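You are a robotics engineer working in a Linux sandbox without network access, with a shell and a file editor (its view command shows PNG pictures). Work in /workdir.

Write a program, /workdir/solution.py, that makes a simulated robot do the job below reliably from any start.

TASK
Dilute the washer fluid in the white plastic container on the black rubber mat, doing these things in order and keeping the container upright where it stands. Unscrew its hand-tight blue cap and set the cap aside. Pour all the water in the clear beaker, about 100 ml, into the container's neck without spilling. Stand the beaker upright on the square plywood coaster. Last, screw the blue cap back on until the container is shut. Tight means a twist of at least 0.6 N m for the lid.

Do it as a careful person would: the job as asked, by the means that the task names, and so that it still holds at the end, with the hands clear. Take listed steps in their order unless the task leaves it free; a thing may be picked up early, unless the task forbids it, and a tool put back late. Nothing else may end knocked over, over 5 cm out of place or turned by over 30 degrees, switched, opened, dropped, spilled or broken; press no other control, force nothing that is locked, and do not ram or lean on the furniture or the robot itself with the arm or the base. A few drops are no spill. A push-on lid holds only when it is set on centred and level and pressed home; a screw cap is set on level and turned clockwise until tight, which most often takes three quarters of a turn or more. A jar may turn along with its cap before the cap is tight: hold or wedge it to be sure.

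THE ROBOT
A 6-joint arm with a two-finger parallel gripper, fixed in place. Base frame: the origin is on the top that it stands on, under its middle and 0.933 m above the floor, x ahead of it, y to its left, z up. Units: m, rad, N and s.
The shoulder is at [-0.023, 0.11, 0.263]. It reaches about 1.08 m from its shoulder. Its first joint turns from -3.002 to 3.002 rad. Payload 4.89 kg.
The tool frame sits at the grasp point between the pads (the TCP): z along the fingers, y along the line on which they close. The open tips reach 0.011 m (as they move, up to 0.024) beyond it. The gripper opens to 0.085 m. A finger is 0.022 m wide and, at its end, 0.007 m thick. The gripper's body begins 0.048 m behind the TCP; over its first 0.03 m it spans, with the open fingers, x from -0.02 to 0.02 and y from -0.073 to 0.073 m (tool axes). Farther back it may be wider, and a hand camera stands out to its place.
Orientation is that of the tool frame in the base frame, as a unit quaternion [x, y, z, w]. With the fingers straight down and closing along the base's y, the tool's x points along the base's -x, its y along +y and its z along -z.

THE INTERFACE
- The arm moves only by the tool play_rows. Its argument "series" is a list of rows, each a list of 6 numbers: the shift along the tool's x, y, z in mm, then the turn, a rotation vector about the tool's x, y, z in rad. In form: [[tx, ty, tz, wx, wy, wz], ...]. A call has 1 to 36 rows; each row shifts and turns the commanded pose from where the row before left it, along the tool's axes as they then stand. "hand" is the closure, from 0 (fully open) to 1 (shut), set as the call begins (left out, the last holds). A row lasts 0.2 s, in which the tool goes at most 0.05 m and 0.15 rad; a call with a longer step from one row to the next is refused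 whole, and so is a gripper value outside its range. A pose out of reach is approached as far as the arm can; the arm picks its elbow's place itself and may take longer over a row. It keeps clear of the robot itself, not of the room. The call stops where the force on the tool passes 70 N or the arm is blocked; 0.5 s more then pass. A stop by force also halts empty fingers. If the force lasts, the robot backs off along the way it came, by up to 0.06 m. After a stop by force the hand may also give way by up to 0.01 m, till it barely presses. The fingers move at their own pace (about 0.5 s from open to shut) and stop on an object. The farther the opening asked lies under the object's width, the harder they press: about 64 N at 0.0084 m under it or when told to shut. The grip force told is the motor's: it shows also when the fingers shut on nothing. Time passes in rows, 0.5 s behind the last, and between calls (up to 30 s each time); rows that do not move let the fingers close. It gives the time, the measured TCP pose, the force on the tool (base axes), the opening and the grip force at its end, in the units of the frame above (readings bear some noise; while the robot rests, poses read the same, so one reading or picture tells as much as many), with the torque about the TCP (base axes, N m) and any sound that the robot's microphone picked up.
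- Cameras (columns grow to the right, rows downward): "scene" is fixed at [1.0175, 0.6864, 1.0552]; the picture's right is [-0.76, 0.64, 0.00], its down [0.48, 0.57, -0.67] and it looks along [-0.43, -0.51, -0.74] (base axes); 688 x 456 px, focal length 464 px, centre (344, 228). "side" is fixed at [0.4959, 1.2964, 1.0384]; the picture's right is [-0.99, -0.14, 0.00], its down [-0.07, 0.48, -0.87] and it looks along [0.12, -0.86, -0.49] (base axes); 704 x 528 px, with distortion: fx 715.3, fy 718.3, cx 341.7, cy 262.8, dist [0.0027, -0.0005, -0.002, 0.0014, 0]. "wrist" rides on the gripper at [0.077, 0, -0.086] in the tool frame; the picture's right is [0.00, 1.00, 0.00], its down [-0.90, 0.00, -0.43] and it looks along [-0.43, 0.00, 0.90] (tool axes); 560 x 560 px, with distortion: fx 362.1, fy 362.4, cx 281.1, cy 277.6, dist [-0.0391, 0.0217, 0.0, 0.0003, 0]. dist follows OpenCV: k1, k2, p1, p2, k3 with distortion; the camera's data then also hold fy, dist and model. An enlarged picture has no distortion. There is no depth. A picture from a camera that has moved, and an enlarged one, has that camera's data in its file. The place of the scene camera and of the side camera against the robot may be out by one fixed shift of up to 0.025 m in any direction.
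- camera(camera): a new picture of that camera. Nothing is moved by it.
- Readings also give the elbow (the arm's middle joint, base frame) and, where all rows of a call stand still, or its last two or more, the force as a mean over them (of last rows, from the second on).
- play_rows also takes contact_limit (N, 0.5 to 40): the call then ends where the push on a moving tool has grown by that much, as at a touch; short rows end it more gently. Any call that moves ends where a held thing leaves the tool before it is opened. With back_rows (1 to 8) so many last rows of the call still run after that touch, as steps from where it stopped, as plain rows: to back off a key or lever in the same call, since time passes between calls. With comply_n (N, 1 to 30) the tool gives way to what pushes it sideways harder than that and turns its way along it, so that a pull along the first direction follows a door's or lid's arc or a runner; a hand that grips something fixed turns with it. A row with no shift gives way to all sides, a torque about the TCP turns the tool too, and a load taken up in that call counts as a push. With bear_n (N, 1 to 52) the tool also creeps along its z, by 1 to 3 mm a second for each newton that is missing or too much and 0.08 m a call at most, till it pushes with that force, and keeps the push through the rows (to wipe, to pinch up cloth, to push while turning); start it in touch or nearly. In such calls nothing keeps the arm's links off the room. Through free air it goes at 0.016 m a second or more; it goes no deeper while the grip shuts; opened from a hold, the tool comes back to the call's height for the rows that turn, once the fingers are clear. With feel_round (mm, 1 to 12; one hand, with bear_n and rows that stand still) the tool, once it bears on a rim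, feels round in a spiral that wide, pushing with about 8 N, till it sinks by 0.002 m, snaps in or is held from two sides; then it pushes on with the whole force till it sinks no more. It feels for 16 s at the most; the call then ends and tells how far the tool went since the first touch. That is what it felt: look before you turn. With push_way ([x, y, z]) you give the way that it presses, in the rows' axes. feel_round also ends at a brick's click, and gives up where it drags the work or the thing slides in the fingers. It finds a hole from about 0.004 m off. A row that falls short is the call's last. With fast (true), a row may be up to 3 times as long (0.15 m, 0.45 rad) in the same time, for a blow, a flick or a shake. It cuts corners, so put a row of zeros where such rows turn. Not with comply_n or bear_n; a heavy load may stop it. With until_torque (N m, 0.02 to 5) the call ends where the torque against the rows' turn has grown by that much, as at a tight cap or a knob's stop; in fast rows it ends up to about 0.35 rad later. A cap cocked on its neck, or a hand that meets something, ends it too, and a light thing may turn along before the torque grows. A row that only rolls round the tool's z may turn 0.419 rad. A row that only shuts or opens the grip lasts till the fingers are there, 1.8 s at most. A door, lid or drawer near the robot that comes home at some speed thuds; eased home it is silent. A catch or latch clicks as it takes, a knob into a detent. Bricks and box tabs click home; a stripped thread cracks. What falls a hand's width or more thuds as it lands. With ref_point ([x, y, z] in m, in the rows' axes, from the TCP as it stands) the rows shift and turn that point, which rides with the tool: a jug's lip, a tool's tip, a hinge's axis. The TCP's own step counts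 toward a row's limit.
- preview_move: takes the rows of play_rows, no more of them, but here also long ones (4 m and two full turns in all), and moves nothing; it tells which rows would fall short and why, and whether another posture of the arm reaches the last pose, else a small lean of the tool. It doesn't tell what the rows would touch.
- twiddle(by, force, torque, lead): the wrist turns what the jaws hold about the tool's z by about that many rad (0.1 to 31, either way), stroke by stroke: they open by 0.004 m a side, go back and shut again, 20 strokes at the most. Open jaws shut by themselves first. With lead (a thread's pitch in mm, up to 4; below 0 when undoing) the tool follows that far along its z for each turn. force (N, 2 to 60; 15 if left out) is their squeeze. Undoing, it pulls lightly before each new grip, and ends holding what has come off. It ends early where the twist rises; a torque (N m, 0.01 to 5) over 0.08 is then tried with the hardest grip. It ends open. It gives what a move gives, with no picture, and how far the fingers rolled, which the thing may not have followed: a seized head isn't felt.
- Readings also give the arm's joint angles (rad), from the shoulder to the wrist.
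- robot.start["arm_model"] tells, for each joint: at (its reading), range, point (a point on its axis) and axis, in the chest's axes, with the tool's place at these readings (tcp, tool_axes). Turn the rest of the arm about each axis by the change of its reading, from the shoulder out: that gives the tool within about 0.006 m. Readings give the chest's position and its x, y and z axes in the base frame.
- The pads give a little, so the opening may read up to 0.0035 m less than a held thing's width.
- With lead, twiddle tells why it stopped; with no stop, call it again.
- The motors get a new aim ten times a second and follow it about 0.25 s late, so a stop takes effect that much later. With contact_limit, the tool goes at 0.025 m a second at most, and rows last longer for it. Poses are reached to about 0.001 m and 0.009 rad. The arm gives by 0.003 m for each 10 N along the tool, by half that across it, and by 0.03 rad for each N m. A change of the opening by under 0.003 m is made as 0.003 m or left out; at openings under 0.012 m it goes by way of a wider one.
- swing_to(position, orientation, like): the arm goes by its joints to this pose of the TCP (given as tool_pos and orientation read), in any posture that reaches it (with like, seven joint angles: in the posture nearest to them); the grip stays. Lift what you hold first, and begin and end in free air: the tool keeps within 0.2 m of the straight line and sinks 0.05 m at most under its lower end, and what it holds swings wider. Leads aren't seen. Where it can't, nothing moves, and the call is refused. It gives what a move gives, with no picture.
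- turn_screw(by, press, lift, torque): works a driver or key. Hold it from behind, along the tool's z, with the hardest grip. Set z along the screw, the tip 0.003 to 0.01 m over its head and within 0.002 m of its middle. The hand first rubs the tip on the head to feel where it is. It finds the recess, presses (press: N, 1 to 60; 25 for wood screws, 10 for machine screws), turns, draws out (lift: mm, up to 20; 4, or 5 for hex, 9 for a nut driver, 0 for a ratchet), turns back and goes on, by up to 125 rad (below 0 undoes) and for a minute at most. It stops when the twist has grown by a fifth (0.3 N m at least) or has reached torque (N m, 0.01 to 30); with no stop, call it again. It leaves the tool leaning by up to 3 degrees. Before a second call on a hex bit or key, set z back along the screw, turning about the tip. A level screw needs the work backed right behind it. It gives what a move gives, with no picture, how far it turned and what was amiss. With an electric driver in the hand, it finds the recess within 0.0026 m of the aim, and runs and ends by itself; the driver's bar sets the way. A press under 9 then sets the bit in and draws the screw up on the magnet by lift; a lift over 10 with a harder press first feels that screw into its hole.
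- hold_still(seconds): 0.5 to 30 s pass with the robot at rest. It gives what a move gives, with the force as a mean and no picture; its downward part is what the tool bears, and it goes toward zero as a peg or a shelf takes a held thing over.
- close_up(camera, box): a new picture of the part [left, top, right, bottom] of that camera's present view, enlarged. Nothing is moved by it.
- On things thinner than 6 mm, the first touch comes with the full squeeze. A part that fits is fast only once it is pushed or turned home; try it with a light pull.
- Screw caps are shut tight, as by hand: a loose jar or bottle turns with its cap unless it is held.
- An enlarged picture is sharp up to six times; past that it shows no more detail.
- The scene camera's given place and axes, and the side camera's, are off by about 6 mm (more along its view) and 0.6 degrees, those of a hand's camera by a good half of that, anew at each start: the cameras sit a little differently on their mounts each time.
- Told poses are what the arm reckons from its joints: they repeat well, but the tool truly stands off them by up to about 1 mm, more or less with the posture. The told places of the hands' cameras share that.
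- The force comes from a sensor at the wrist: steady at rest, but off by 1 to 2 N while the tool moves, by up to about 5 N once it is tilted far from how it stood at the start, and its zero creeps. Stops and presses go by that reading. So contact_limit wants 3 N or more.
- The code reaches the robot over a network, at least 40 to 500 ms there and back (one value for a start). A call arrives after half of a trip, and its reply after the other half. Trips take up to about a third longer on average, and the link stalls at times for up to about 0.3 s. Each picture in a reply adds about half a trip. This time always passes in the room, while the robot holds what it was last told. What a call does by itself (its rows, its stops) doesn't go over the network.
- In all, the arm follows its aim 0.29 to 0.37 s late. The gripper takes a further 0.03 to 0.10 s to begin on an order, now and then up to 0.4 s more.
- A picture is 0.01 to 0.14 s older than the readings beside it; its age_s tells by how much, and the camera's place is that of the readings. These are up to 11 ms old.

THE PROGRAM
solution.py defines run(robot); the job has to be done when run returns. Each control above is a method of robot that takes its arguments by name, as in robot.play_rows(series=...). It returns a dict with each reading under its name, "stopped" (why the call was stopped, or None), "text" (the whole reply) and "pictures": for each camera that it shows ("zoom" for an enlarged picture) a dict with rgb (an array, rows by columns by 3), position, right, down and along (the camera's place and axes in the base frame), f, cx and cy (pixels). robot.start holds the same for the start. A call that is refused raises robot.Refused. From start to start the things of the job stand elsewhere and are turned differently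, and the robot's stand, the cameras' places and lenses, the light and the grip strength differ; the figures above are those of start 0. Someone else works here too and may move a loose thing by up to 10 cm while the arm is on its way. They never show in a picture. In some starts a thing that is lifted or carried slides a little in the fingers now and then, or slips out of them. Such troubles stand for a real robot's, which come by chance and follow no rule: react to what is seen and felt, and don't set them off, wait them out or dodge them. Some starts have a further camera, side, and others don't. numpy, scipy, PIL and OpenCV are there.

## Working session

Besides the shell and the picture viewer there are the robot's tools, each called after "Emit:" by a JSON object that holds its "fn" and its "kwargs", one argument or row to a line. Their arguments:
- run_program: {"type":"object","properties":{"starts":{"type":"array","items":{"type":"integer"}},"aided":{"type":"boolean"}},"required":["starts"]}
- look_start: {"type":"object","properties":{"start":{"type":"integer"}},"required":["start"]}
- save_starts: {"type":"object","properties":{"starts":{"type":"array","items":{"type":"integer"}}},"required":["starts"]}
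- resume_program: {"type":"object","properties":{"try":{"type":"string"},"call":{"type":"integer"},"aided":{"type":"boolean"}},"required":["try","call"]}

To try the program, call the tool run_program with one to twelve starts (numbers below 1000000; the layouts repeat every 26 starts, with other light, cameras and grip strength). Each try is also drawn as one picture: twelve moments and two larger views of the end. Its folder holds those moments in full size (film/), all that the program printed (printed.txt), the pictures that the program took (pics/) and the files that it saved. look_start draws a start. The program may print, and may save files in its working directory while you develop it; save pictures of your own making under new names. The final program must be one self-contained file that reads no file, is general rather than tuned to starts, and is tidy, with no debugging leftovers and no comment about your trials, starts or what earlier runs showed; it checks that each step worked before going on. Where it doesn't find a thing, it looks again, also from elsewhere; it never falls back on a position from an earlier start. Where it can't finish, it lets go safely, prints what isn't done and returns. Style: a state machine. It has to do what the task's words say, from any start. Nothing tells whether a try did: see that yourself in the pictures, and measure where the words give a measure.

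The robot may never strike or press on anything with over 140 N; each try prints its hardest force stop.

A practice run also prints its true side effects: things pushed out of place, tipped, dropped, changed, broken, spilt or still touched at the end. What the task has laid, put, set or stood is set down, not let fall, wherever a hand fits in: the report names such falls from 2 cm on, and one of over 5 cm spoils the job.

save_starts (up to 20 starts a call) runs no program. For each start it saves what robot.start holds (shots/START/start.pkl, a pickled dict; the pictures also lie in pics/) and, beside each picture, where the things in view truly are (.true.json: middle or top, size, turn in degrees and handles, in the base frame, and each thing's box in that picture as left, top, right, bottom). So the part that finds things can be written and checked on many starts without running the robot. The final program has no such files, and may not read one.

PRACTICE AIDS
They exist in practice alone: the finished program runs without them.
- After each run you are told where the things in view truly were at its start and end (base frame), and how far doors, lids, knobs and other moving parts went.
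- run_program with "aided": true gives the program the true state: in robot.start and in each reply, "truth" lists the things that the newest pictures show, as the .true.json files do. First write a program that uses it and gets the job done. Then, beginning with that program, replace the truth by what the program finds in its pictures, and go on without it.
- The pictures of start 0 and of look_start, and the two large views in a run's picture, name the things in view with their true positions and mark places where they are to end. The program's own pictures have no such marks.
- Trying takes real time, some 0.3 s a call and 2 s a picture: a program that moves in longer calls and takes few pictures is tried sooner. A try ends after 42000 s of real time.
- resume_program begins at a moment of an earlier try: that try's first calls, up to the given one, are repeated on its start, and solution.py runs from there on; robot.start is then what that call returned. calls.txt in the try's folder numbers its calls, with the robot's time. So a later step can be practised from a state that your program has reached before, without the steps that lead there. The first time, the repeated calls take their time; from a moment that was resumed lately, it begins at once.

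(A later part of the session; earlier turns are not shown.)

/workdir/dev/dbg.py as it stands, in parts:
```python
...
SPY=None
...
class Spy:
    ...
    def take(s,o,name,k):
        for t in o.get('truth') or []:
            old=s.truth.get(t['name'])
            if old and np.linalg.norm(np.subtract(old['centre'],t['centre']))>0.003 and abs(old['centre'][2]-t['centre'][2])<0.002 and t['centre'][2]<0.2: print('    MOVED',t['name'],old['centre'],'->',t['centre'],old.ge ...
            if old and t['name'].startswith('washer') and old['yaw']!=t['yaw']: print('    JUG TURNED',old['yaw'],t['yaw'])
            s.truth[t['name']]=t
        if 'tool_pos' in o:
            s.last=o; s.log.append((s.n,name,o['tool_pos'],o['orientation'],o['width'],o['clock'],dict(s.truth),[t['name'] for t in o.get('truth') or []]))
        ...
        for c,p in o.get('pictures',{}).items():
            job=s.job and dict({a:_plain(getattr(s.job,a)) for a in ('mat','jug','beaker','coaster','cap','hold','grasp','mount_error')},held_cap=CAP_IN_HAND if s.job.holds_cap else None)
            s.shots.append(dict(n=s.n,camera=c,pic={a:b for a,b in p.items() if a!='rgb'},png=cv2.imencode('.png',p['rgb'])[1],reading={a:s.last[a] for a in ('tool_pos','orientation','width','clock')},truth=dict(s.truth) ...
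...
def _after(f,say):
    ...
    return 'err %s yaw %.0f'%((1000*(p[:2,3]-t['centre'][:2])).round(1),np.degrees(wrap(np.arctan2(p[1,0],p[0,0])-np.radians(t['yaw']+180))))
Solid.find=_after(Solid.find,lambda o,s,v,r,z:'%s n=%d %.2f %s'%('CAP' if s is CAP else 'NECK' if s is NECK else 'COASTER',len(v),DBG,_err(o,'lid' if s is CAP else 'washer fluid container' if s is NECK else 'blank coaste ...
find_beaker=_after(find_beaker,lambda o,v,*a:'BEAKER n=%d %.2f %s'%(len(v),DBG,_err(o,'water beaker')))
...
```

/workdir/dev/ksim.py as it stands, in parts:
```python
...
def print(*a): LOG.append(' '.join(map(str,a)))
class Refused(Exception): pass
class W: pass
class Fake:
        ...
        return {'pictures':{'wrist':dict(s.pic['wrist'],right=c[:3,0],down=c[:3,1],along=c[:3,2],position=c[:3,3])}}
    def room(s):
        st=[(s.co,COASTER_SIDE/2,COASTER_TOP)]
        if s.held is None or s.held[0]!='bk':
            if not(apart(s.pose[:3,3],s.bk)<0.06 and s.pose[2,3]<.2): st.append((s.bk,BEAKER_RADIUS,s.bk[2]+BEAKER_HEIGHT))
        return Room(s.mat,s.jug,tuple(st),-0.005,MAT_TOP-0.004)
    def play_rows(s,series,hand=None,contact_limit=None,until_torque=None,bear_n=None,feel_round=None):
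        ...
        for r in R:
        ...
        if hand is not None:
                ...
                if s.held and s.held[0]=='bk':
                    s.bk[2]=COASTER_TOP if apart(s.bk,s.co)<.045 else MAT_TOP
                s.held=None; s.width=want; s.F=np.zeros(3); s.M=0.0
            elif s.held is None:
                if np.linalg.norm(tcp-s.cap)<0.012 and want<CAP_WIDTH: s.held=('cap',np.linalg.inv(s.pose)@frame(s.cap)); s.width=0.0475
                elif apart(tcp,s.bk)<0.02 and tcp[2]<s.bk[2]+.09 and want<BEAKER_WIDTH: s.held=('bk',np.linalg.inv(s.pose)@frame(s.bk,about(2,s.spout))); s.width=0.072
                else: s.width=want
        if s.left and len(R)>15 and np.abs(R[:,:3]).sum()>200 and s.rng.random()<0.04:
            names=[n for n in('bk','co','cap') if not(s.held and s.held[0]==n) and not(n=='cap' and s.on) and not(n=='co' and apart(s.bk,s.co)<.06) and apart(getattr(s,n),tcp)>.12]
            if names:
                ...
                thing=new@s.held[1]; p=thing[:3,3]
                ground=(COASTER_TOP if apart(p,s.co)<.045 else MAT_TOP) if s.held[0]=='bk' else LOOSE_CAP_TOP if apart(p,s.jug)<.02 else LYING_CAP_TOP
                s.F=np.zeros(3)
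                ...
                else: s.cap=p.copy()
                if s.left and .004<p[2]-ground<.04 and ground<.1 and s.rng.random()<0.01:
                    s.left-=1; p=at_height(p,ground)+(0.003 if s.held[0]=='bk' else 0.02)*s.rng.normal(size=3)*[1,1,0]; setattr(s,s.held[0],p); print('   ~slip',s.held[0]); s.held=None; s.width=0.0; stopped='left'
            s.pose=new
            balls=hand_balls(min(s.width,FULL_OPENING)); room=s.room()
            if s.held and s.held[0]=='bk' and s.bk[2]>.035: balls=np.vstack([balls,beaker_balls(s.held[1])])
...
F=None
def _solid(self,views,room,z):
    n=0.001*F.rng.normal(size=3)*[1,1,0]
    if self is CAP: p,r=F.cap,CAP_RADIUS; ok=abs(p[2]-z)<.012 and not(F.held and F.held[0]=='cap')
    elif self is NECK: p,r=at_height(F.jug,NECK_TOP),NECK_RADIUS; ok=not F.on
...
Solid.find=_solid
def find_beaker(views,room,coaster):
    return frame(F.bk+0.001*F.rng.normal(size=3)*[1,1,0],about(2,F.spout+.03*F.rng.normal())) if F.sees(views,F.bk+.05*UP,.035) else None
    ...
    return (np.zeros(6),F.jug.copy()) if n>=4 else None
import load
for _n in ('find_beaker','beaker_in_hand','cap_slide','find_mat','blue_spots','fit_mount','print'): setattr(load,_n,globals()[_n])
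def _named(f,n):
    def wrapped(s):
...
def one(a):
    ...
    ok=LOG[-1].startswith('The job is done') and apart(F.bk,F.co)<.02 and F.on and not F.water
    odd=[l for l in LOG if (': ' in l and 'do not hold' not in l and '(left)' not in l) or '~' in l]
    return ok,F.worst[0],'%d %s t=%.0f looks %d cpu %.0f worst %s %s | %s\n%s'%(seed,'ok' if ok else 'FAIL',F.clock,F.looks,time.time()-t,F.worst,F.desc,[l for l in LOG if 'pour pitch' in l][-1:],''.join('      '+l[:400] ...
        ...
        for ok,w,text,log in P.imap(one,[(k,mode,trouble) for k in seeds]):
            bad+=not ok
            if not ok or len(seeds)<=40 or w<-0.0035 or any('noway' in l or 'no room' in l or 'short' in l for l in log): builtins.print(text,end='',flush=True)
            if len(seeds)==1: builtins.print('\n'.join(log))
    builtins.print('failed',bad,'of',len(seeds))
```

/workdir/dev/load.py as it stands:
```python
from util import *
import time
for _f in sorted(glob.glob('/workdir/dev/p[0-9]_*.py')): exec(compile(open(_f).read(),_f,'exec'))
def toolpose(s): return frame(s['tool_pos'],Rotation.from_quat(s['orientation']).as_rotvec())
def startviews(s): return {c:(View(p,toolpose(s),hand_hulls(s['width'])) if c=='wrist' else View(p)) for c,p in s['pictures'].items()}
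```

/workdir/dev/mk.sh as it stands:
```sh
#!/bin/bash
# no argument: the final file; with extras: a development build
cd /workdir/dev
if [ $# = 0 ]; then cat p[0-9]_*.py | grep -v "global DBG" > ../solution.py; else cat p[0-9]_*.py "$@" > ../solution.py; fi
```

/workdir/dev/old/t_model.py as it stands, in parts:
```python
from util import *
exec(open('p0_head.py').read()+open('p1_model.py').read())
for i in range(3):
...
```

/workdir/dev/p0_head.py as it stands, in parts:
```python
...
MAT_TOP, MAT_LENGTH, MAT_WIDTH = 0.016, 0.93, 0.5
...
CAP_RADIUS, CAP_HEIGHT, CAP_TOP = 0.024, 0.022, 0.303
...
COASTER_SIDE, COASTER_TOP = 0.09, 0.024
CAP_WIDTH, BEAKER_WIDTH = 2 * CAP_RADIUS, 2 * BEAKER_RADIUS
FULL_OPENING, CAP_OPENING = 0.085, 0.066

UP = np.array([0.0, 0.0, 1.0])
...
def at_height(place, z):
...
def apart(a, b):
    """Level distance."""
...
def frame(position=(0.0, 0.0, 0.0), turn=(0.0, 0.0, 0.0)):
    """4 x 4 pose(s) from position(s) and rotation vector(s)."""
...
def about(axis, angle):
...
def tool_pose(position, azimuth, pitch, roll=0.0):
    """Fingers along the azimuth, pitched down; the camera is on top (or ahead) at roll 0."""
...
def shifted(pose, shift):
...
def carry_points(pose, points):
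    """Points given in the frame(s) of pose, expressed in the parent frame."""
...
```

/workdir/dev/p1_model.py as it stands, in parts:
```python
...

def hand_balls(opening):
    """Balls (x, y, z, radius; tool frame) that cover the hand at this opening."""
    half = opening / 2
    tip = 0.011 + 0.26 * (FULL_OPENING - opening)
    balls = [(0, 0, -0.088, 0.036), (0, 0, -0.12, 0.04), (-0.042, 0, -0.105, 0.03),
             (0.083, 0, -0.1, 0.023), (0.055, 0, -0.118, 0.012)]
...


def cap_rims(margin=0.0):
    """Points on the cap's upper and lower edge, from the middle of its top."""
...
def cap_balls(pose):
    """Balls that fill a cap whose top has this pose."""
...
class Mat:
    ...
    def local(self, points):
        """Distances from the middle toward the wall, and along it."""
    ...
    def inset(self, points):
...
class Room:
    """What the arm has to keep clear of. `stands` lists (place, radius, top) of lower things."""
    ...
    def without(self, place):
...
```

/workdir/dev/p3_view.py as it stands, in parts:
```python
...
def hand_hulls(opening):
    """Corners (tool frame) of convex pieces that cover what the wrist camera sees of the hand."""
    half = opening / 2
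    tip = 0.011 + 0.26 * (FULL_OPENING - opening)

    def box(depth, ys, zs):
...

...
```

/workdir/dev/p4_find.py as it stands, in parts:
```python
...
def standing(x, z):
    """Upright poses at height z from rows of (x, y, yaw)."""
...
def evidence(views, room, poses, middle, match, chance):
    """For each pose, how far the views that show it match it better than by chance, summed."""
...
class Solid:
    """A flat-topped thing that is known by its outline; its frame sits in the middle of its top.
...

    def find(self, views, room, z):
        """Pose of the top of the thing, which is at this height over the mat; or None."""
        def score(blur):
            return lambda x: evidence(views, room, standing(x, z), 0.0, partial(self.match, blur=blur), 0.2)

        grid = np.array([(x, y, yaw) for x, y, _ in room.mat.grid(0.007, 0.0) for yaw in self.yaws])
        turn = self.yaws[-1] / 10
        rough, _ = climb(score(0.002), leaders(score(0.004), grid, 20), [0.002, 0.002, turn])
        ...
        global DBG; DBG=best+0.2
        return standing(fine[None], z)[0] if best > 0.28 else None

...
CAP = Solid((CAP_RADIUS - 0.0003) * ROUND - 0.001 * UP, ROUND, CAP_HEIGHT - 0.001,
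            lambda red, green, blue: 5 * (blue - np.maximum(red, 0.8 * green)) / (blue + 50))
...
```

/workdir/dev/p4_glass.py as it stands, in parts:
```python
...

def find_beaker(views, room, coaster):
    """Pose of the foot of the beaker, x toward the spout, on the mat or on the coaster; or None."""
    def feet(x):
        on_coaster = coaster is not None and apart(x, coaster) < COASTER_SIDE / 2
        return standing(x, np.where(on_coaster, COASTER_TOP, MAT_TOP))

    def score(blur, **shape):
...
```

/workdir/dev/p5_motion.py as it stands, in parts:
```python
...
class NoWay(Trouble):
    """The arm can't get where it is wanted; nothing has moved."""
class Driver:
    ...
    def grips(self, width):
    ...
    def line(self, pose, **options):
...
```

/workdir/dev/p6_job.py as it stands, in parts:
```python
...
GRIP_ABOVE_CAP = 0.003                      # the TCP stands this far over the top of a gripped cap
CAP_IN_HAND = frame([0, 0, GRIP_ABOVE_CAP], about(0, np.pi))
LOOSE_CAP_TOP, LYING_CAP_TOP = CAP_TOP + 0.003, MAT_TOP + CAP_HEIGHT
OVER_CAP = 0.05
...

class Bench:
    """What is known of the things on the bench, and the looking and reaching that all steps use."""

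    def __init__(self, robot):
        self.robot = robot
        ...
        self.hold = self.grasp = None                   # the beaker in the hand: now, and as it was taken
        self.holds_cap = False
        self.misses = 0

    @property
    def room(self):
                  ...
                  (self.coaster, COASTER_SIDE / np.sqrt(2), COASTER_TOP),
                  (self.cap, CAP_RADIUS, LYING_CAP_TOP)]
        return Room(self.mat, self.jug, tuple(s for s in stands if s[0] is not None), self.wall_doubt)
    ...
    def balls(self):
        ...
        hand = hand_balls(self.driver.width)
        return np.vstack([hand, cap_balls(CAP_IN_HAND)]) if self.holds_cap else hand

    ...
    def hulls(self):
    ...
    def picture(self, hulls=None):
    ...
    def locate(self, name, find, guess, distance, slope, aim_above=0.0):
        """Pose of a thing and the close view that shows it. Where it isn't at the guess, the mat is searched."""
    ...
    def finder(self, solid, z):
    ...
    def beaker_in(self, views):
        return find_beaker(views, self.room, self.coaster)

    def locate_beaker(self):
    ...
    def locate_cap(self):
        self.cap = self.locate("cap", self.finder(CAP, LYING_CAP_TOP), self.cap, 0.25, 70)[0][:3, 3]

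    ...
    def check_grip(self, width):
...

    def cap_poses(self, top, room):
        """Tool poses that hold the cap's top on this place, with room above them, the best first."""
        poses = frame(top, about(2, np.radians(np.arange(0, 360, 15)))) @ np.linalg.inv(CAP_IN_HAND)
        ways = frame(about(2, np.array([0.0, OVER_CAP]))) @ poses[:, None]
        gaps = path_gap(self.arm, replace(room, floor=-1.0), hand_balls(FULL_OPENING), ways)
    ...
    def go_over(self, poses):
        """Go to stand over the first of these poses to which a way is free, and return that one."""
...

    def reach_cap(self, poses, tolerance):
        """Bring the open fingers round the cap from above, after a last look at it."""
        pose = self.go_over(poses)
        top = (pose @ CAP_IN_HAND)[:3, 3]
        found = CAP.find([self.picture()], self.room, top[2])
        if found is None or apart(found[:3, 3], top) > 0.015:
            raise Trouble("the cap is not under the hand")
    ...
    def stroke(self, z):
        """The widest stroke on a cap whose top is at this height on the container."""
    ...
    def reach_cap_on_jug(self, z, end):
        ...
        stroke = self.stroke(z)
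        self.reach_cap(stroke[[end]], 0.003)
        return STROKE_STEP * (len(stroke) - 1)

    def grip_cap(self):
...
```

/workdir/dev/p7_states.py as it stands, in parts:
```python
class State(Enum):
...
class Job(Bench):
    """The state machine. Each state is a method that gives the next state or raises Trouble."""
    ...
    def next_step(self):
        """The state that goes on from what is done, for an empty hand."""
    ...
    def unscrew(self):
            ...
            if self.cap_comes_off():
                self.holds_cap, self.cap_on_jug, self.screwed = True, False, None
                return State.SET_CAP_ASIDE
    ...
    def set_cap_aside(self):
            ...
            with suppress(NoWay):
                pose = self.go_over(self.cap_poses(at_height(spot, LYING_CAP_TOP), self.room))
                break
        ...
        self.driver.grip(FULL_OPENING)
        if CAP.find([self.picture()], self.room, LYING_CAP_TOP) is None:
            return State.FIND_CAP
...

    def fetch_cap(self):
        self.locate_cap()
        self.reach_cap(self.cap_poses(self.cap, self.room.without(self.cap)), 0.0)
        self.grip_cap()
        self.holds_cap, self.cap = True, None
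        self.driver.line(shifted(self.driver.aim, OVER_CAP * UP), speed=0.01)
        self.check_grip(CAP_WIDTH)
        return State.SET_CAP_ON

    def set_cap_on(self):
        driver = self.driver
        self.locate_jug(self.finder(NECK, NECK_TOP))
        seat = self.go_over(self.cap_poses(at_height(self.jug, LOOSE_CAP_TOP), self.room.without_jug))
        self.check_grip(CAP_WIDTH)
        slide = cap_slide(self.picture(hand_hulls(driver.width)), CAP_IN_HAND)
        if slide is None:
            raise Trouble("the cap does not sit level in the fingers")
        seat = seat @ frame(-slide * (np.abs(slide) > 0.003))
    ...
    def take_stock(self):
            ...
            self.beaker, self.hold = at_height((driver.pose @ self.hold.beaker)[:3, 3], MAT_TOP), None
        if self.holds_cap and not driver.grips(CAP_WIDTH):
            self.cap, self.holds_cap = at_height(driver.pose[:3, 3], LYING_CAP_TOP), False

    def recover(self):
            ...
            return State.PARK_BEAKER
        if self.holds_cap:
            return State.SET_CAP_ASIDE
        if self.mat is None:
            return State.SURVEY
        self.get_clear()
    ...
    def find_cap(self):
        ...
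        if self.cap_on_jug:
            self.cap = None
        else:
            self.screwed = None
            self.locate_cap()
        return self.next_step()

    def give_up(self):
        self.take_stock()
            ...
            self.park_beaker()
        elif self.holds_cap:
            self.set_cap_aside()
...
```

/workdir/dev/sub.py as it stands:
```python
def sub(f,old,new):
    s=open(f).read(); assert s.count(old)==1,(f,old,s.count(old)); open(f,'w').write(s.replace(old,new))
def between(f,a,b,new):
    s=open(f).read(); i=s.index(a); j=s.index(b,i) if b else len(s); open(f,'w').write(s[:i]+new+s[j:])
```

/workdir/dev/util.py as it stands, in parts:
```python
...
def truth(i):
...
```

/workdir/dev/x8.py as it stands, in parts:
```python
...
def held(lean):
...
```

```bash
cd /workdir/dev; mkdir -p old/v3; cp p[0-9]_*.py ksim.py dbg.py old/v3/; python - <<'E'
from sub import sub, between
# geometry of the fingers
sub('p0_head.py','''FULL_OPENING, CAP_OPENING = 0.085, 0.066
''','''FULL_OPENING, CAP_OPENING, FINGER_WIDTH = 0.085, 0.066, 0.022
''')
sub('p1_model.py','''def hand_balls(opening):
    """Balls (x, y, z, radius; tool frame) that cover the hand at this opening."""
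    half = opening / 2
    tip = 0.011 + 0.26 * (FULL_OPENING - opening)
''','''def finger_tip(opening):
    """How far the fingers reach beyond the TCP at this opening."""
    return 0.011 + 0.26 * (FULL_OPENING - opening)


def hand_balls(opening):
    """Balls (x, y, z, radius; tool frame) that cover the hand at this opening."""
    half, tip = opening / 2, finger_tip(opening)
''')
sub('p3_view.py','''    half = opening / 2
    tip = 0.011 + 0.26 * (FULL_OPENING - opening)
''','''    half, tip = opening / 2, finger_tip(opening)
''')
# finding things on whatever ground they are
import glob
F=[f for f in glob.glob('p[34]_*.py') if 'def find(self, views, room, z)' in open(f).read()][0]
sub(F,'''    def find(self, views, room, z):
        """Pose of the top of the thing, which is at this height over the mat; or None."""
        def score(blur):
            return lambda x: evidence(views, room, standing(x, z), 0.0, partial(self.match, blur=blur), 0.2)

        grid = np.array([(x, y, yaw) for x, y, _ in room.mat.grid(0.007, 0.0) for yaw in self.yaws])
''','''    def find(self, views, room, z, ground=lambda places: 0.0, beyond=0.0):
        """Pose of the thing's top, which is z above the ground, on the mat or so far beyond it; or None."""
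        def tops(x):
            return standing(x, ground(x) + z)

        def score(blur):
            return lambda x: evidence(views, room, tops(x), 0.0, partial(self.match, blur=blur), 0.2)

        grid = np.array([(x, y, yaw) for x, y, _ in room.mat.grid(0.007, beyond) for yaw in self.yaws])
''')
sub(F,'return standing(fine[None], z)[0] if best > 0.28 else None','return tops(fine[None])[0] if best > 0.28 else None')
sub('p4_glass.py','''def find_beaker(views, room, coaster):
    """Pose of the foot of the beaker, x toward the spout, on the mat or on the coaster; or None."""
    def feet(x):
        on_coaster = coaster is not None and apart(x, coaster) < COASTER_SIDE / 2
        return standing(x, np.where(on_coaster, COASTER_TOP, MAT_TOP))
''','''def find_beaker(views, room, ground):
    """Pose of the foot of the standing beaker, x toward the spout; or None."""
    def feet(x):
        return standing(x, ground(x))
''')
f='p6_job.py'
sub(f,'''CAP_IN_HAND = frame([0, 0, GRIP_ABOVE_CAP], about(0, np.pi))
''','''CAP_LEANS = np.radians([0, 15, 30, 45])     # of the hand, for a cap that lies in a tight place
''')
sub(f,'''

class Bench:
''','''

def cap_in_hand(lean=0.0):
    """Pose of a gripped cap's top in the tool frame. The hand may lean about the line on which it closes."""
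    tip = finger_tip(CAP_WIDTH)
    height = GRIP_ABOVE_CAP - tip + FINGER_WIDTH / 2 * np.sin(lean)
    return np.linalg.inv(tool_pose(height * UP, 0.0, np.pi / 2 - lean) @ frame([0, 0, -tip]))


class Bench:
''')
sub(f,'''        self.holds_cap = False
        self.misses = 0
''','''        self.cap_hold = None                            # the top of the cap in the hand
        self.misses = 0
''')
sub(f,'''(self.cap, CAP_RADIUS, LYING_CAP_TOP)]''','''(self.cap, CAP_RADIUS, COASTER_TOP + CAP_HEIGHT)]''')
sub(f,'''np.vstack([hand, cap_balls(CAP_IN_HAND)]) if self.holds_cap else hand''','''hand if self.cap_hold is None else np.vstack([hand, cap_balls(self.cap_hold)])''')
sub(f,'''        if self.holds_cap:
            hulls.append(carry_points(CAP_IN_HAND, cap_rims(0.003)))
        return hulls
''','''        if self.cap_hold is not None:
            hulls.append(carry_points(self.cap_hold, cap_rims(0.003)))
        return hulls

    def ground(self, places):
        """Height of what lies under these places: the coaster, the mat or the bare bench."""
        on_coaster = self.coaster is not None and apart(places, self.coaster) < COASTER_SIDE / 2
        return np.where(on_coaster, COASTER_TOP, np.where(self.mat.inset(places) > 0, MAT_TOP, 0.0))
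''')
sub(f,'''        return find_beaker(views, self.room, self.coaster)
''','''        return find_beaker(views, self.room, self.ground)

    def lying_cap_in(self, views):
        return CAP.find(views, self.room, CAP_HEIGHT, self.ground, beyond=0.1)
''')
sub(f,'''self.locate("cap", self.finder(CAP, LYING_CAP_TOP), self.cap''','''self.locate("cap", self.lying_cap_in, self.cap''')
sub(f,'''    def cap_poses(self, top, room):
        """Tool poses that hold the cap's top on this place, with room above them, the best first."""
        poses = frame(top, about(2, np.radians(np.arange(0, 360, 15)))) @ np.linalg.inv(CAP_IN_HAND)
''','''    def cap_poses(self, top, held, room):
        """Tool poses that put the top of the cap, so held, on this place, with room above; the best first."""
        poses = frame(top, about(2, np.radians(np.arange(0, 360, 15)))) @ np.linalg.inv(held)
''')
sub(f,'''    def reach_cap(self, poses, tolerance):
        """Bring the open fingers round the cap from above, after a last look at it."""
        pose = self.go_over(poses)
        top = (pose @ CAP_IN_HAND)[:3, 3]
        found = CAP.find([self.picture()], self.room, top[2])
''','''    def reach_cap(self, poses, top, find, tolerance):
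        """Bring the open fingers round the cap from above, after a last look at it."""
        pose = self.go_over(poses)
        found = find([self.picture()])
''')
sub(f,'''        self.reach_cap(stroke[[end]], 0.003)
''','''        self.reach_cap(stroke[[end]], at_height(self.jug, z), self.finder(CAP, z), 0.003)
''')
sub(f,'''        self.holds_cap = False
        self.driver.line(''','''        self.cap_hold = None
        self.driver.line(''')
f='p7_states.py'
sub(f,'''self.holds_cap, self.cap_on_jug, self.screwed = True, False, None''','''self.cap_hold, self.cap_on_jug, self.screwed = cap_in_hand(), False, None''')
sub(f,'''self.cap_poses(at_height(spot, LYING_CAP_TOP), self.room))''','''self.cap_poses(at_height(spot, LYING_CAP_TOP), self.cap_hold, self.room))''')
sub(f,'''        if CAP.find([self.picture()], self.room, LYING_CAP_TOP) is None:''','''        if self.lying_cap_in([self.picture()]) is None:''')
between(f,'    def fetch_cap(self):','    def set_cap_on(self):','''    def fetch_cap(self):
        """Pick the cap up. If the hand has to lean for it, or it isn't wanted yet, it goes to a better place."""
        self.locate_cap()
        for lean in CAP_LEANS:
            with suppress(NoWay):
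                poses = self.cap_poses(self.cap, cap_in_hand(lean), self.room.without(self.cap))
                self.reach_cap(poses, self.cap, self.lying_cap_in, 0.0)
                break
        else:
            raise NoWay("the cap is out of reach")
        self.grip_cap()
        self.cap_hold, self.cap = cap_in_hand(lean), None
        self.driver.line(shifted(self.driver.aim, OVER_CAP * UP), speed=0.01)
        self.check_grip(CAP_WIDTH)
        return State.SET_CAP_ON if self.stood and lean == 0 else State.SET_CAP_ASIDE

''')
sub(f,'''self.cap_poses(at_height(self.jug, LOOSE_CAP_TOP), self.room.without_jug))''','''self.cap_poses(at_height(self.jug, LOOSE_CAP_TOP), self.cap_hold, self.room.without_jug))''')
sub(f,'''hand_hulls(driver.width)), CAP_IN_HAND)''','''hand_hulls(driver.width)), self.cap_hold)''')
sub(f,'''        if self.holds_cap and not driver.grips(CAP_WIDTH):
            self.cap, self.holds_cap = at_height(driver.pose[:3, 3], LYING_CAP_TOP), False
''','''        if self.cap_hold is not None and not driver.grips(CAP_WIDTH):
            self.cap, self.cap_hold = at_height(driver.pose[:3, 3], LYING_CAP_TOP), None
''')
sub(f,'''        if self.holds_cap:
            return State.SET_CAP_ASIDE''','''        if self.cap_hold is not None:
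            return State.SET_CAP_ASIDE''')
sub(f,'''        elif self.holds_cap:''','''        elif self.cap_hold is not None:''')
sub(f,'''            self.cap = None
        else:
            self.screwed = None
            self.locate_cap()
        return self.next_step()
''','''            self.cap = None
            return self.next_step()
        self.screwed = None
        self.locate_cap()
        in_the_way = apart(self.cap, self.coaster) < 0.12
        return State.FETCH_CAP if in_the_way else self.next_step()
''')
# development helpers
sub('dbg.py',"held_cap=CAP_IN_HAND if s.job.holds_cap else None","held_cap=s.job.cap_hold")
sub('dbg.py',"Solid.find=_after(Solid.find,lambda o,s,v,r,z:","Solid.find=_after(Solid.find,lambda o,s,v,*a:")
f='ksim.py'
sub(f,"def _solid(self,views,room,z):\n","def _solid(self,views,room,z,ground=lambda p:0.0,beyond=0.0):\n    z=z+float(ground(F.cap))\n")
sub(f,"ok=abs(p[2]-z)<.012 and","ok=abs(p[2]-z)<.012 and F.mat.inset(p)>-beyond and")
sub(f,"def find_beaker(views,room,coaster):","def find_beaker(views,room,ground):")
sub(f,"s.bk[2]=COASTER_TOP if apart(s.bk,s.co)<.045 else MAT_TOP\n","s.bk[2]=s.ground(s.bk)\n")
sub(f,"    def room(s):\n","    def ground(s,p): return COASTER_TOP if apart(p,s.co)<.045 else MAT_TOP if s.mat.inset(p)>0 else 0.0\n    def room(s):\n")
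sub(f,"ground=(COASTER_TOP if apart(p,s.co)<.045 else MAT_TOP) if s.held[0]=='bk' else LOOSE_CAP_TOP if apart(p,s.jug)<.02 else LYING_CAP_TOP","ground=s.ground(p) if s.held[0]=='bk' else LOOSE_CAP_TOP if apart(p,s.jug)<.02 else s.ground(p)+CAP_HEIGHT")
sub(f,"            s.pose=new\n","""                elif s.trouble==2 and s.left and .04<p[2]-ground<.22 and ground<.1 and s.rng.random()<0.07:
                    n=s.held[0]; rad=.04 if n=='bk' else .026; p=p+1.0*(new[:3,3]-s.pose[:3,3])+(0.005 if n=='bk' else 0.012)*s.rng.normal(size=3); other=s.cap if n=='bk' else s.bk
                    if apart(p,s.jug)>.1+rad and apart(p,other)>.07 and s.mat.inset(p)>-.05 and abs(s.mat.inset(p))>.008 and s.mat.local(p)[0]<.25-rad and not .035<apart(p,s.co)<.045+rad:
                        s.left-=1; p[2]=s.ground(p)+(n=='cap')*CAP_HEIGHT; setattr(s,n,p); print('   ~drop',n,p,'to jug %.2f co %.2f inset %.2f'%(apart(p,s.jug),apart(p,s.co),s.mat.inset(p))); s.held=None; s.width=0.0; stopped='left'
            s.pose=new
""")
sub(f,"if s.left and len(R)>15 and","if s.trouble==1 and s.left and len(R)>15 and")
sub(f,"return Room(s.mat,s.jug,tuple(st),-0.005,MAT_TOP-0.004)","return Room(s.mat,s.jug,tuple(st),-0.005,(MAT_TOP if s.mat.inset(s.pose[:3,3])>0 else 0)-0.004)")
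sub(f,"or any('noway' in l or 'no room' in l or 'short' in l for l in log)","or (trouble<2 and any('noway' in l or 'no room' in l or 'short' in l for l in log))")
sub(f,"if (': ' in l and 'do not hold' not in l and '(left)' not in l) or '~' in l]","if (': ' in l and 'do not hold' not in l and '(left)' not in l and not(trouble==2 and 'noway' in l)) or '~' in l]")
E
grep -n "holds_cap\|CAP_IN_HAND" p*.py dbg.py ksim.py; python -c "
from load import *
print(cap_in_hand()); print(cap_in_hand(np.radians(30)))"; timeout 570 python ksim.py 0 2 "range(0,80)" 2>&1 | cut -c1-220
```

```text
[[ 1.     0.     0.     0.   ]
 [ 0.    -1.     0.     0.   ]
 [ 0.    -0.    -1.     0.003]
 [ 0.     0.     0.     1.   ]]
[[ 0.866   0.      0.5     0.0061]
 [ 0.     -1.      0.      0.    ]
 [ 0.5    -0.     -0.866   0.0101]
 [ 0.      0.      0.      1.    ]]
failed 0 of 80
```

```bash
cd /workdir/dev; python - <<'E'
from sub import sub
sub('ksim.py',"class Refused(Exception): pass\n","if os.environ.get('NOLEAN'): CAP_LEANS=CAP_LEANS[:1]\nclass Refused(Exception): pass\n")
sub('ksim.py',"            bad+=not ok\n","            bad+=not ok; drops+=sum('~drop' in l or '~slip' in l for l in log)\n")
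sub('ksim.py',"bad=0\n","bad=drops=0\n")
sub('ksim.py',"builtins.print('failed',bad,'of',len(seeds))","builtins.print('failed',bad,'of',len(seeds),'drops',drops)")
E
NOLEAN=1 timeout 570 python ksim.py 0 2 "range(0,80)" 2>&1 | grep -E "^[0-9]+ |failed|drop" | cut -c1-130
```

```text
failed 0 of 80 drops 149
```

```bash
cd /workdir/dev; (python ksim.py 0 2 "range(80,400)" > k_drop.txt 2>&1; python ksim.py 0 1 "range(0,160)" > k_move.txt 2>&1; echo finished); cut -c1-200 k_drop.txt | tail -70; tail -1 k_move.txt
```

```text
Still running in the background as job /tmp/bash_jobs.1000/81ddb6ee649a (pid 7924).
```

```bash
kill -- -$(cat /tmp/bash_jobs.1000/81ddb6ee649a/pid); cd /workdir/dev; cut -c1-170 k_drop.txt | head -40; python - <<'E'
from sub import sub
sub('ksim.py',"if s.left and .004<p[2]-ground<.04","if s.trouble==1 and s.left and .004<p[2]-ground<.04")
sub('ksim.py',"elif s.trouble==2 and s.left and .04<p[2]-ground<.22 and ground<.1 and s.rng.random()<0.07:","elif s.trouble>=2 and s.left and s.held[0]==('cap','bk')[s.trouble-2] and .04<p[2]-ground<(.35,.25)[s.trouble-2] and ground<.1 and s.rng.random()<6*apart(new[:3,3],s.pose[:3,3]):")
sub('ksim.py',"not(trouble==2 and","not(trouble>=2 and")
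E
NOLEAN=1 timeout 500 python ksim.py 0 2 "range(0,60)" 2>&1 | grep -E "^[0-9]+ |failed" | cut -c1-100
```

```text
4 FAIL t=567 looks 64 cpu 10 worst (0.0002, 'FETCH_CAP') jug [ 0.578 -0.235] bk [0.81  0.257] co [0.
23 FAIL t=580 looks 64 cpu 9 worst (0.0002, 'FETCH_CAP') jug [ 0.613 -0.238] bk [0.7   0.139] co [1.
32 FAIL t=621 looks 68 cpu 15 worst (0.0002, 'FETCH_CAP') jug [ 0.551 -0.654] bk [ 0.69  -0.356] co 
36 FAIL t=583 looks 65 cpu 16 worst (0.0002, 'FETCH_CAP') jug [0.853 0.286] bk [0.764 0.01 ] co [0.3
55 FAIL t=580 looks 65 cpu 11 worst (0.0002, 'FETCH_CAP') jug [ 0.354 -0.531] bk [ 0.545 -0.491] co 
58 FAIL t=597 looks 64 cpu 12 worst (0.0002, 'FETCH_CAP') jug [ 0.326 -0.502] bk [ 0.638 -0.683] co 
failed 6 of 60 drops 89
```

```bash
cd /workdir/dev; timeout 570 python ksim.py 0 2 "range(0,60)" 2>&1 | cut -c1-170
```

```text
4 FAIL t=567 looks 64 cpu 11 worst (0.0002, 'FETCH_CAP') jug [ 0.578 -0.235] bk [0.81  0.257] co [0.915 0.023] spout 252 | ['   pour pitch 60 spout -8 side -8 fall 0.010'
         ~drop cap [ 0.6624 -0.1352  0.038 ] to jug 0.13 co 0.30 inset 0.24
      Not done: screwing the cap tight.
23 FAIL t=580 looks 64 cpu 10 worst (0.0002, 'FETCH_CAP') jug [ 0.613 -0.238] bk [0.7   0.139] co [1.056 0.144] spout 1 | ['   pour pitch 60 spout -4 side -4 fall 0.011']
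         ~drop cap [ 0.7274 -0.1701  0.038 ] to jug 0.13 co 0.45 inset 0.18
      Not done: screwing the cap tight.
32 FAIL t=621 looks 68 cpu 16 worst (0.0002, 'FETCH_CAP') jug [ 0.551 -0.654] bk [ 0.69  -0.356] co [ 0.898 -0.546] spout 77 | ['   pour pitch 50 spout -14 side -14 fall 
         ~drop cap [ 0.4405 -0.7159  0.038 ] to jug 0.13 co 0.49 inset 0.12
      Not done: screwing the cap tight.
36 FAIL t=583 looks 65 cpu 16 worst (0.0002, 'FETCH_CAP') jug [0.853 0.286] bk [0.764 0.01 ] co [0.354 0.198] spout 72 | ['   pour pitch 48 spout 62 side 62 fall 0.011']
         ~drop cap [0.8682 0.155  0.038 ] to jug 0.13 co 0.52 inset 0.24
      Not done: screwing the cap tight.
55 FAIL t=580 looks 65 cpu 15 worst (0.0002, 'FETCH_CAP') jug [ 0.354 -0.531] bk [ 0.545 -0.491] co [ 0.548 -0.79 ] spout 23 | ['   pour pitch 71 spout -137 side 0 fall 0
         ~drop cap [ 0.3221 -0.654   0.038 ] to jug 0.13 co 0.26 inset 0.25
      Not done: screwing the cap tight.
58 FAIL t=597 looks 64 cpu 18 worst (0.0002, 'FETCH_CAP') jug [ 0.326 -0.502] bk [ 0.638 -0.683] co [ 0.808 -0.659] spout 266 | ['   pour pitch 50 spout 29 side 29 fall 0
         ~drop cap [ 0.455  -0.5177  0.038 ] to jug 0.13 co 0.38 inset 0.21
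      Not done: screwing the cap tight.
failed 6 of 60 drops 89
```

```bash
cd /workdir/dev; python - <<'E'
from sub import sub
sub('ksim.py',"if os.environ.get('NOLEAN'): CAP_LEANS=CAP_LEANS[:1]\n","import load\nif os.environ.get('NOLEAN'): load.CAP_LEANS=CAP_LEANS[:1]\n")
sub('ksim.py',"if np.linalg.norm(tcp-s.cap)<0.012 and want<CAP_WIDTH:","if np.linalg.norm(tcp+0.0206*s.pose[:3,2]-(s.cap-0.014*UP))<0.011 and want<CAP_WIDTH:")
E
NOLEAN=1 timeout 280 python ksim.py 0 2 "range(0,44)" 2>&1 | grep -E "^[0-9]+ FAIL|failed" | cut -c1-70;  timeout 280 python ksim.py 0 2 "range(0,44)" 2>&1 | cut -c1-170
```

```text
4 FAIL t=471 looks 54 cpu 7 worst (0.0077, 'POUR') jug [ 0.578 -0.235]
5 FAIL t=460 looks 54 cpu 7 worst (0.0073, 'POUR') jug [ 0.218 -0.544]
7 FAIL t=463 looks 54 cpu 8 worst (0.0056, 'POUR') jug [ 0.578 -0.155]
8 FAIL t=458 looks 54 cpu 6 worst (0.0055, 'POUR') jug [ 0.535 -0.027]
9 FAIL t=521 looks 57 cpu 9 worst (0.0062, 'SET_CAP_ASIDE') jug [ 0.29
12 FAIL t=461 looks 54 cpu 8 worst (0.0075, 'POUR') jug [ 0.334 -0.592
13 FAIL t=497 looks 54 cpu 11 worst (0.0061, 'POUR') jug [0.792 0.326]
14 FAIL t=470 looks 54 cpu 8 worst (0.0031, 'POUR') jug [ 0.215 -0.62 
16 FAIL t=464 looks 54 cpu 9 worst (0.0029, 'POUR') jug [ 0.614 -0.237
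18 FAIL t=507 looks 54 cpu 13 worst (0.0007, 'POUR') jug [ 0.326 -0.50
21 FAIL t=463 looks 54 cpu 9 worst (0.0024, 'POUR') jug [0.53  0.018] 
23 FAIL t=479 looks 54 cpu 9 worst (0.0098, 'POUR') jug [ 0.613 -0.238
27 FAIL t=482 looks 55 cpu 8 worst (0.0083, 'POUR') jug [ 0.222 -0.423
28 FAIL t=472 looks 55 cpu 9 worst (0.0096, 'POUR') jug [ 0.345 -0.472
29 FAIL t=507 looks 56 cpu 13 worst (0.0033, 'SET_CAP_ASIDE') jug [ 0.
32 FAIL t=538 looks 58 cpu 14 worst (0.0068, 'POUR') jug [ 0.551 -0.65
33 FAIL t=517 looks 56 cpu 12 worst (0.0033, 'SET_CAP_ASIDE') jug [ 0.
34 FAIL t=467 looks 55 cpu 6 worst (0.0063, 'POUR') jug [ 0.535 -0.027
36 FAIL t=490 looks 55 cpu 18 worst (0.0048, 'RECOVER') jug [0.853 0.2
37 FAIL t=485 looks 54 cpu 13 worst (0.0084, 'POUR') jug [0.861 0.23 ]
38 FAIL t=483 looks 54 cpu 10 worst (0.0051, 'POUR') jug [ 0.334 -0.59
41 FAIL t=482 looks 54 cpu 13 worst (0.0036, 'POUR') jug [ 0.222 -0.42
failed 22 of 44 drops 53
failed 0 of 44 drops 72
```

```bash
cd /workdir/dev; cat > t_lean.py <<'E'

# development only: fetch the cap with each lean in turn, no pour
_leans=[np.radians([a]) for a in (45,30,15)]+[CAP_LEANS]*20
_fetch=Job.fetch_cap
def _f(s):
    global CAP_LEANS
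    CAP_LEANS=_leans.pop(0); print('    LEAN',np.degrees(CAP_LEANS)); o=_fetch(s)
    s.picture(); t=SPY.truth.get('lid')
    print('    HELD err',(1000*((np.linalg.inv(s.driver.pose@s.cap_hold)@np.append(t['centre'],1))[:3]-[0,0,-.011])).round(1),'tilt',t['tilt'],'w',s.driver.width)
    return o
Job.fetch_cap=_f
_aside=Job.set_cap_aside
def _a(s):
    s.poured=s.stood=True; o=_aside(s); t=SPY.truth.get('lid'); print('    LAID',s.cap,t['centre'],t['tilt']); return o
Job.set_cap_aside=_a
E
./mk.sh dbg.py t_lean.py; nohup sh -c 'python ksim.py 0 3 "range(0,120)" > k_bk.txt 2>&1' >/dev/null 2>&1 &
```

```text
(no output)
```

Emit:
{"fn": "run_program", "kwargs": {
  "starts": [42,55,63],
  "aided": true
}}

```text
start 42: the program ran to its end; ended at 463 s after 200 calls; force stops 0; side effects: none; picture: runs/029_start42/film.png
truly, at the start (base frame, m): washer fluid container middle [0.614, -0.237, 0.158], turned -57.0 degrees; water beaker middle [0.913, 0.099, 0.064], turned 171.0 degrees; blank coaster middle [0.882, -0.082, 0.02], turned -19.0 degrees; lid middle [0.614, -0.237, 0.292], turned -57.0 degrees
truly, at the end (base frame, m): washer fluid container middle [0.615, -0.237, 0.158], turned -57.0 degrees; water beaker middle [0.913, 0.099, 0.064], turned 171.0 degrees; blank coaster middle [0.882, -0.082, 0.02], turned -19.0 degrees; lid middle [0.615, -0.237, 0.292], turned -92.0 degrees
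The job is done; the cap is shut with 0.97 N m.

start 55: the program ran to its end; ended at 397 s after 196 calls; force stops 0; side effects: none; picture: runs/029_start55/film.png
truly, at the start (base frame, m): washer fluid container middle [0.331, -0.734, 0.158], turned 54.0 degrees; water beaker middle [0.521, -0.576, 0.064], turned -154.0 degrees; blank coaster middle [0.597, -0.699, 0.02], turned -9.0 degrees; lid middle [0.331, -0.734, 0.292], turned 54.0 degrees
truly, at the end (base frame, m): washer fluid container middle [0.331, -0.735, 0.158], turned 54.0 degrees; water beaker middle [0.521, -0.576, 0.064], turned -154.0 degrees; blank coaster middle [0.597, -0.699, 0.02], turned -9.0 degrees; lid middle [0.331, -0.735, 0.292], turned 155.0 degrees
The job is done; the cap is shut with 1.06 N m.

start 63: the program ran to its end; ended at 412 s after 196 calls; force stops 0; side effects: none; picture: runs/029_start63/film.png
truly, at the start (base frame, m): washer fluid container middle [0.861, 0.23, 0.158], turned 90.0 degrees; water beaker middle [0.58, -0.033, 0.064], turned -20.0 degrees; blank coaster middle [0.469, 0.329, 0.02], turned 51.0 degrees
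truly, at the end (base frame, m): washer fluid container middle [0.862, 0.23, 0.158], turned 90.0 degrees; water beaker middle [0.58, -0.033, 0.064], turned -20.0 degrees; blank coaster middle [0.469, 0.329, 0.02], turned 50.0 degrees; lid middle [0.862, 0.23, 0.292], turned -163.0 degrees; rubber work mat middle [0.83, 0.125, 0.008], turned -90.0 degrees
The job is done; the cap is shut with 1.01 N m.
```

```bash
cd /workdir; for s in 42 55 63; do echo == $s; grep -E "LEAN|HELD|LAID|TOUCH|CAP n|^[A-Z_]+:" runs/029_start$s/log.txt | tail -n +4 | cut -c1-110 | tr '\n' '|' ; echo; done; cut -c1-190 dev/k_bk.txt | head -80
```

```text
== 42
    @ CAP n=1 0.78 err [-0.4 -0.8] yaw -139 0.2s|    LAID [0.6529 0.0627 0.038 ] [0.652, 0.063, 0.027] 0|    LEAN [45.]|    @ CAP n=1 0.73 err [-0.5 -0.6] yaw -139 0.2s|    @ CAP n=1 0.84 err [ 0.1 -1. ] yaw -139 0.2s|    HELD err [ 0.6 -0.4 -0.7] tilt 0 w 0.0476|    @ TOUCH 0.3 0.0s|    @ CAP n=1 0.84 err [ 1.1 -1.3] yaw -139 0.2s|    LAID [0.6529 0.0627 0.038 ] [0.653, 0.063, 0.027] 0|    LEAN [30.]|    @ CAP n=1 0.76 err [ 0.8 -0.5] yaw -139 0.2s|    @ CAP n=1 0.84 err [ 0.6 -1.2] yaw -139 0.2s|    HELD err [ 0.3 -0.  -0.6] tilt 0 w 0.0472|    @ TOUCH 0.4 0.0s|    @ CAP n=1 0.83 err [ 0.4 -1.8] yaw -140 0.1s|    LAID [0.6529 0.0627 0.038 ] [0.653, 0.063, 0.027] 0|    LEAN [15.]|    @ CAP n=1 0.77 err [ 0.  -0.9] yaw -140 0.2s|    @ CAP n=1 0.78 err [ 0.1 -1.6] yaw -140 0.1s|    HELD err [ 0.4  0.6 -0.2] tilt 0 w 0.0472|    @ TOUCH 0.5 0.0s|    @ CAP n=1 0.79 err [ 0.6 -1.6] yaw -140 0.1s|    LAID [0.6529 0.0627 0.038 ] [0.653, 0.063, 0.027] 0|    LEAN [ 0. 15. 30. 45.]|    @ CAP n=1 0.76 err [ 0.5 -0.9] yaw -140 0.2s|    @ CAP n=1 0.80 err [ 0.6 -1.6] yaw -140 0.1s|    HELD err [ 0.4 -0.5 -0.2] tilt 0 w 0.0472|    @ TOUCH -0.4 0.0s|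    @ CAP n=1 0.75 err [-0.2 -1.8] yaw -5 0.2s|
== 55
    @ CAP n=1 0.67 err [ 0.3 -1.6] yaw 151 0.2s|    LAID [ 0.1268 -0.5964  0.038 ] [0.127, -0.595, 0.027] 0|    LEAN [45.]|    @ CAP n=1 0.70 err [ 0.6 -1.2] yaw 151 0.2s|    @ CAP n=1 0.78 err [-0.1 -1.7] yaw 151 0.2s|    HELD err [ 1.7 -0.  -0.7] tilt 0 w 0.0471|    @ TOUCH 0.4 0.0s|    @ CAP n=1 0.77 err [ 0.1 -1.9] yaw 151 0.2s|    LAID [ 0.1268 -0.5964  0.038 ] [0.127, -0.595, 0.027] 0|    LEAN [30.]|    @ CAP n=1 0.65 err [-0.2 -2.1] yaw 151 0.3s|    @ CAP n=1 0.82 err [ 0.3 -2. ] yaw 151 0.2s|    HELD err [ 1.7  0.6 -0.6] tilt 0 w 0.0471|    @ TOUCH -0.0 0.0s|    @ CAP n=1 0.81 err [-0.4 -2.1] yaw 152 0.1s|    LAID [ 0.1268 -0.5964  0.038 ] [0.127, -0.594, 0.027] 0|    LEAN [15.]|    @ CAP n=1 0.65 err [-0.4 -2.3] yaw 152 0.2s|    @ CAP n=1 0.77 err [-0.2 -1.9] yaw 152 0.1s|    HELD err [ 2.   0.2 -0.2] tilt 0 w 0.0471|    @ TOUCH -0.1 0.0s|    @ CAP n=1 0.77 err [-0.4 -1.1] yaw 152 0.1s|    LAID [ 0.1268 -0.5964  0.038 ] [0.126, -0.595, 0.027] 0|    LEAN [ 0. 15. 30. 45.]|    @ CAP n=1 0.65 err [-0.4 -1.3] yaw 152 0.1s|    @ CAP n=1 0.75 err [-0.6 -1.6] yaw 152 0.2s|    HELD err [1.3 0.2 0.7] tilt 0 w 0.0471|    @ TOUCH -0.8 0.0s|    @ CAP n=1 0.73 err [-0.3 -1.2] yaw 121 0.1s|
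== 63
    @ CAP n=1 0.75 err [1.5 0.4] yaw 111 0.2s|    LAID [ 0.8067 -0.029   0.038 ] [0.806, -0.028, 0.027] 0|    LEAN [45.]|    @ CAP n=1 0.70 err [ 2.2 -0.7] yaw 111 0.3s|    @ CAP n=1 0.81 err [ 1.1 -0.6] yaw 111 0.2s|    HELD err [-0.5  0.5 -0.3] tilt 0 w 0.0475|    @ TOUCH 0.1 0.0s|    @ CAP n=1 0.81 err [ 1.3 -0.7] yaw 111 0.2s|    LAID [ 0.8067 -0.029   0.038 ] [0.806, -0.028, 0.027] 0|    LEAN [30.]|    @ CAP n=1 0.71 err [ 1.7 -0.5] yaw 111 0.2s|    @ CAP n=1 0.81 err [ 1.2 -0.6] yaw 111 0.1s|    HELD err [ 0.2  1.1 -0.2] tilt 0 w 0.0475|    @ TOUCH 0.1 0.0s|    @ CAP n=1 0.81 err [ 0.7 -0.2] yaw 111 0.1s|    LAID [ 0.8067 -0.029   0.038 ] [0.806, -0.03, 0.027] 0|    LEAN [15.]|    @ CAP n=1 0.70 err [ 0.9 -0.3] yaw 111 0.2s|    @ CAP n=1 0.77 err [1.1 0.3] yaw 111 0.1s|    HELD err [-1.   0.1  0. ] tilt 0 w 0.0475|    @ TOUCH 0.6 0.0s|    @ CAP n=1 0.76 err [1.5 0.6] yaw 111 0.1s|    LAID [ 0.8067 -0.029   0.038 ] [0.806, -0.03, 0.027] 0|    LEAN [ 0. 15. 30. 45.]|    @ CAP n=1 0.70 err [1.5 0. ] yaw 111 0.2s|    @ CAP n=1 0.70 err [1.3 0.3] yaw 111 0.2s|    HELD err [-1.1  0.6 -0.5] tilt 0 w 0.0468|    @ TOUCH -0.6 0.0s|    @ CAP n=1 0.75 err [1.6 0.5] yaw 81 0.1s|
70 FAIL t=794 looks 69 cpu 308 worst (0.0033, 'SET_CAP_ASIDE') jug [ 0.578 -0.235] bk [0.81  0.257] co [0.915 0.023] spout 252 | ['   pour pitch 51 spout 1 side 1 fall 0.011']
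         ~drop bk [0.7949 0.0671 0.016 ] to jug 0.37 co 0.13 inset 0.20
         ~drop bk [ 0.7377 -0.098   0.016 ] to jug 0.21 co 0.21 inset 0.23
      STAND_BEAKER: there is no free way for the arm
      STAND_BEAKER: there is no free way for the arm
      STAND_BEAKER: there is no free way for the arm
      STAND_BEAKER: there is no free way for the arm
      STAND_BEAKER: there is no free way for the arm
failed 1 of 120 drops 196
```

```bash
cd /workdir/dev; timeout 570 python ksim.py 0 3 "[70]" 2>&1 | sed -n '9,60p' | cut -c1-230
```

```text
SURVEY
CALIBRATE
FIND_THINGS
UNSCREW
SET_CAP_ASIDE
TAKE_BEAKER
POUR
   ~drop bk [0.7949 0.0671 0.016 ] to jug 0.37 co 0.13 inset 0.20
POUR: the arm did not arrive (left)
RECOVER
FIND_CAP
TAKE_BEAKER
POUR
   pour pitch 51 spout 1 side 1 fall 0.011
STAND_BEAKER
   ~drop bk [ 0.7377 -0.098   0.016 ] to jug 0.21 co 0.21 inset 0.23
STAND_BEAKER: the arm did not arrive (left)
RECOVER
FIND_CAP
CHECK_BEAKER
TAKE_BEAKER
STAND_BEAKER
   noway look 118 start gap [0.035] goal [0.0556 0.0504 0.0407 0.065 ] d: bk 0.68 co 0.86 cap 0.57 cap [0.6276 0.0782] to jug 0.32 bk 0.21 across bk 0.02 co 0.07 cap -0.18 41.0
STAND_BEAKER: there is no free way for the arm
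RECOVER
PARK_BEAKER
CHECK_BEAKER
TAKE_BEAKER
STAND_BEAKER
   noway look 82 start gap [0.035] goal [0.0552 0.05   0.0402 0.065 ] d: bk 0.68 co 0.86 cap 0.57 cap [0.6276 0.0782] to jug 0.32 bk 0.21 across bk 0.02 co 0.07 cap -0.18 40.0
STAND_BEAKER: there is no free way for the arm
RECOVER
PARK_BEAKER
CHECK_BEAKER
TAKE_BEAKER
STAND_BEAKER
   noway look 85 start gap [0.035] goal [0.0524 0.0469 0.065  0.0367] d: bk 0.68 co 0.86 cap 0.57 cap [0.6276 0.0782] to jug 0.32 bk 0.21 across bk 0.02 co 0.07 cap -0.18 38.0
STAND_BEAKER: there is no free way for the arm
RECOVER
PARK_BEAKER
CHECK_BEAKER
TAKE_BEAKER
STAND_BEAKER
   noway look 117 start gap [0.035] goal [0.0548 0.0496 0.0397 0.065 ] d: bk 0.68 co 0.86 cap 0.57 cap [0.6276 0.0782] to jug 0.32 bk 0.21 across bk 0.02 co 0.07 cap -0.18 40.0
STAND_BEAKER: there is no free way for the arm
RECOVER
PARK_BEAKER
CHECK_BEAKER
TAKE_BEAKER
STAND_BEAKER
   noway look 83 start gap [0.035] goal [0.0552 0.05   0.0402 0.065 ] d: bk 0.68 co 0.86 cap 0.57 cap [0.6276 0.0782] to jug 0.32 bk 0.21 across bk 0.02 co 0.07 cap -0.18 40.0
STAND_BEAKER: there is no free way for the arm
```

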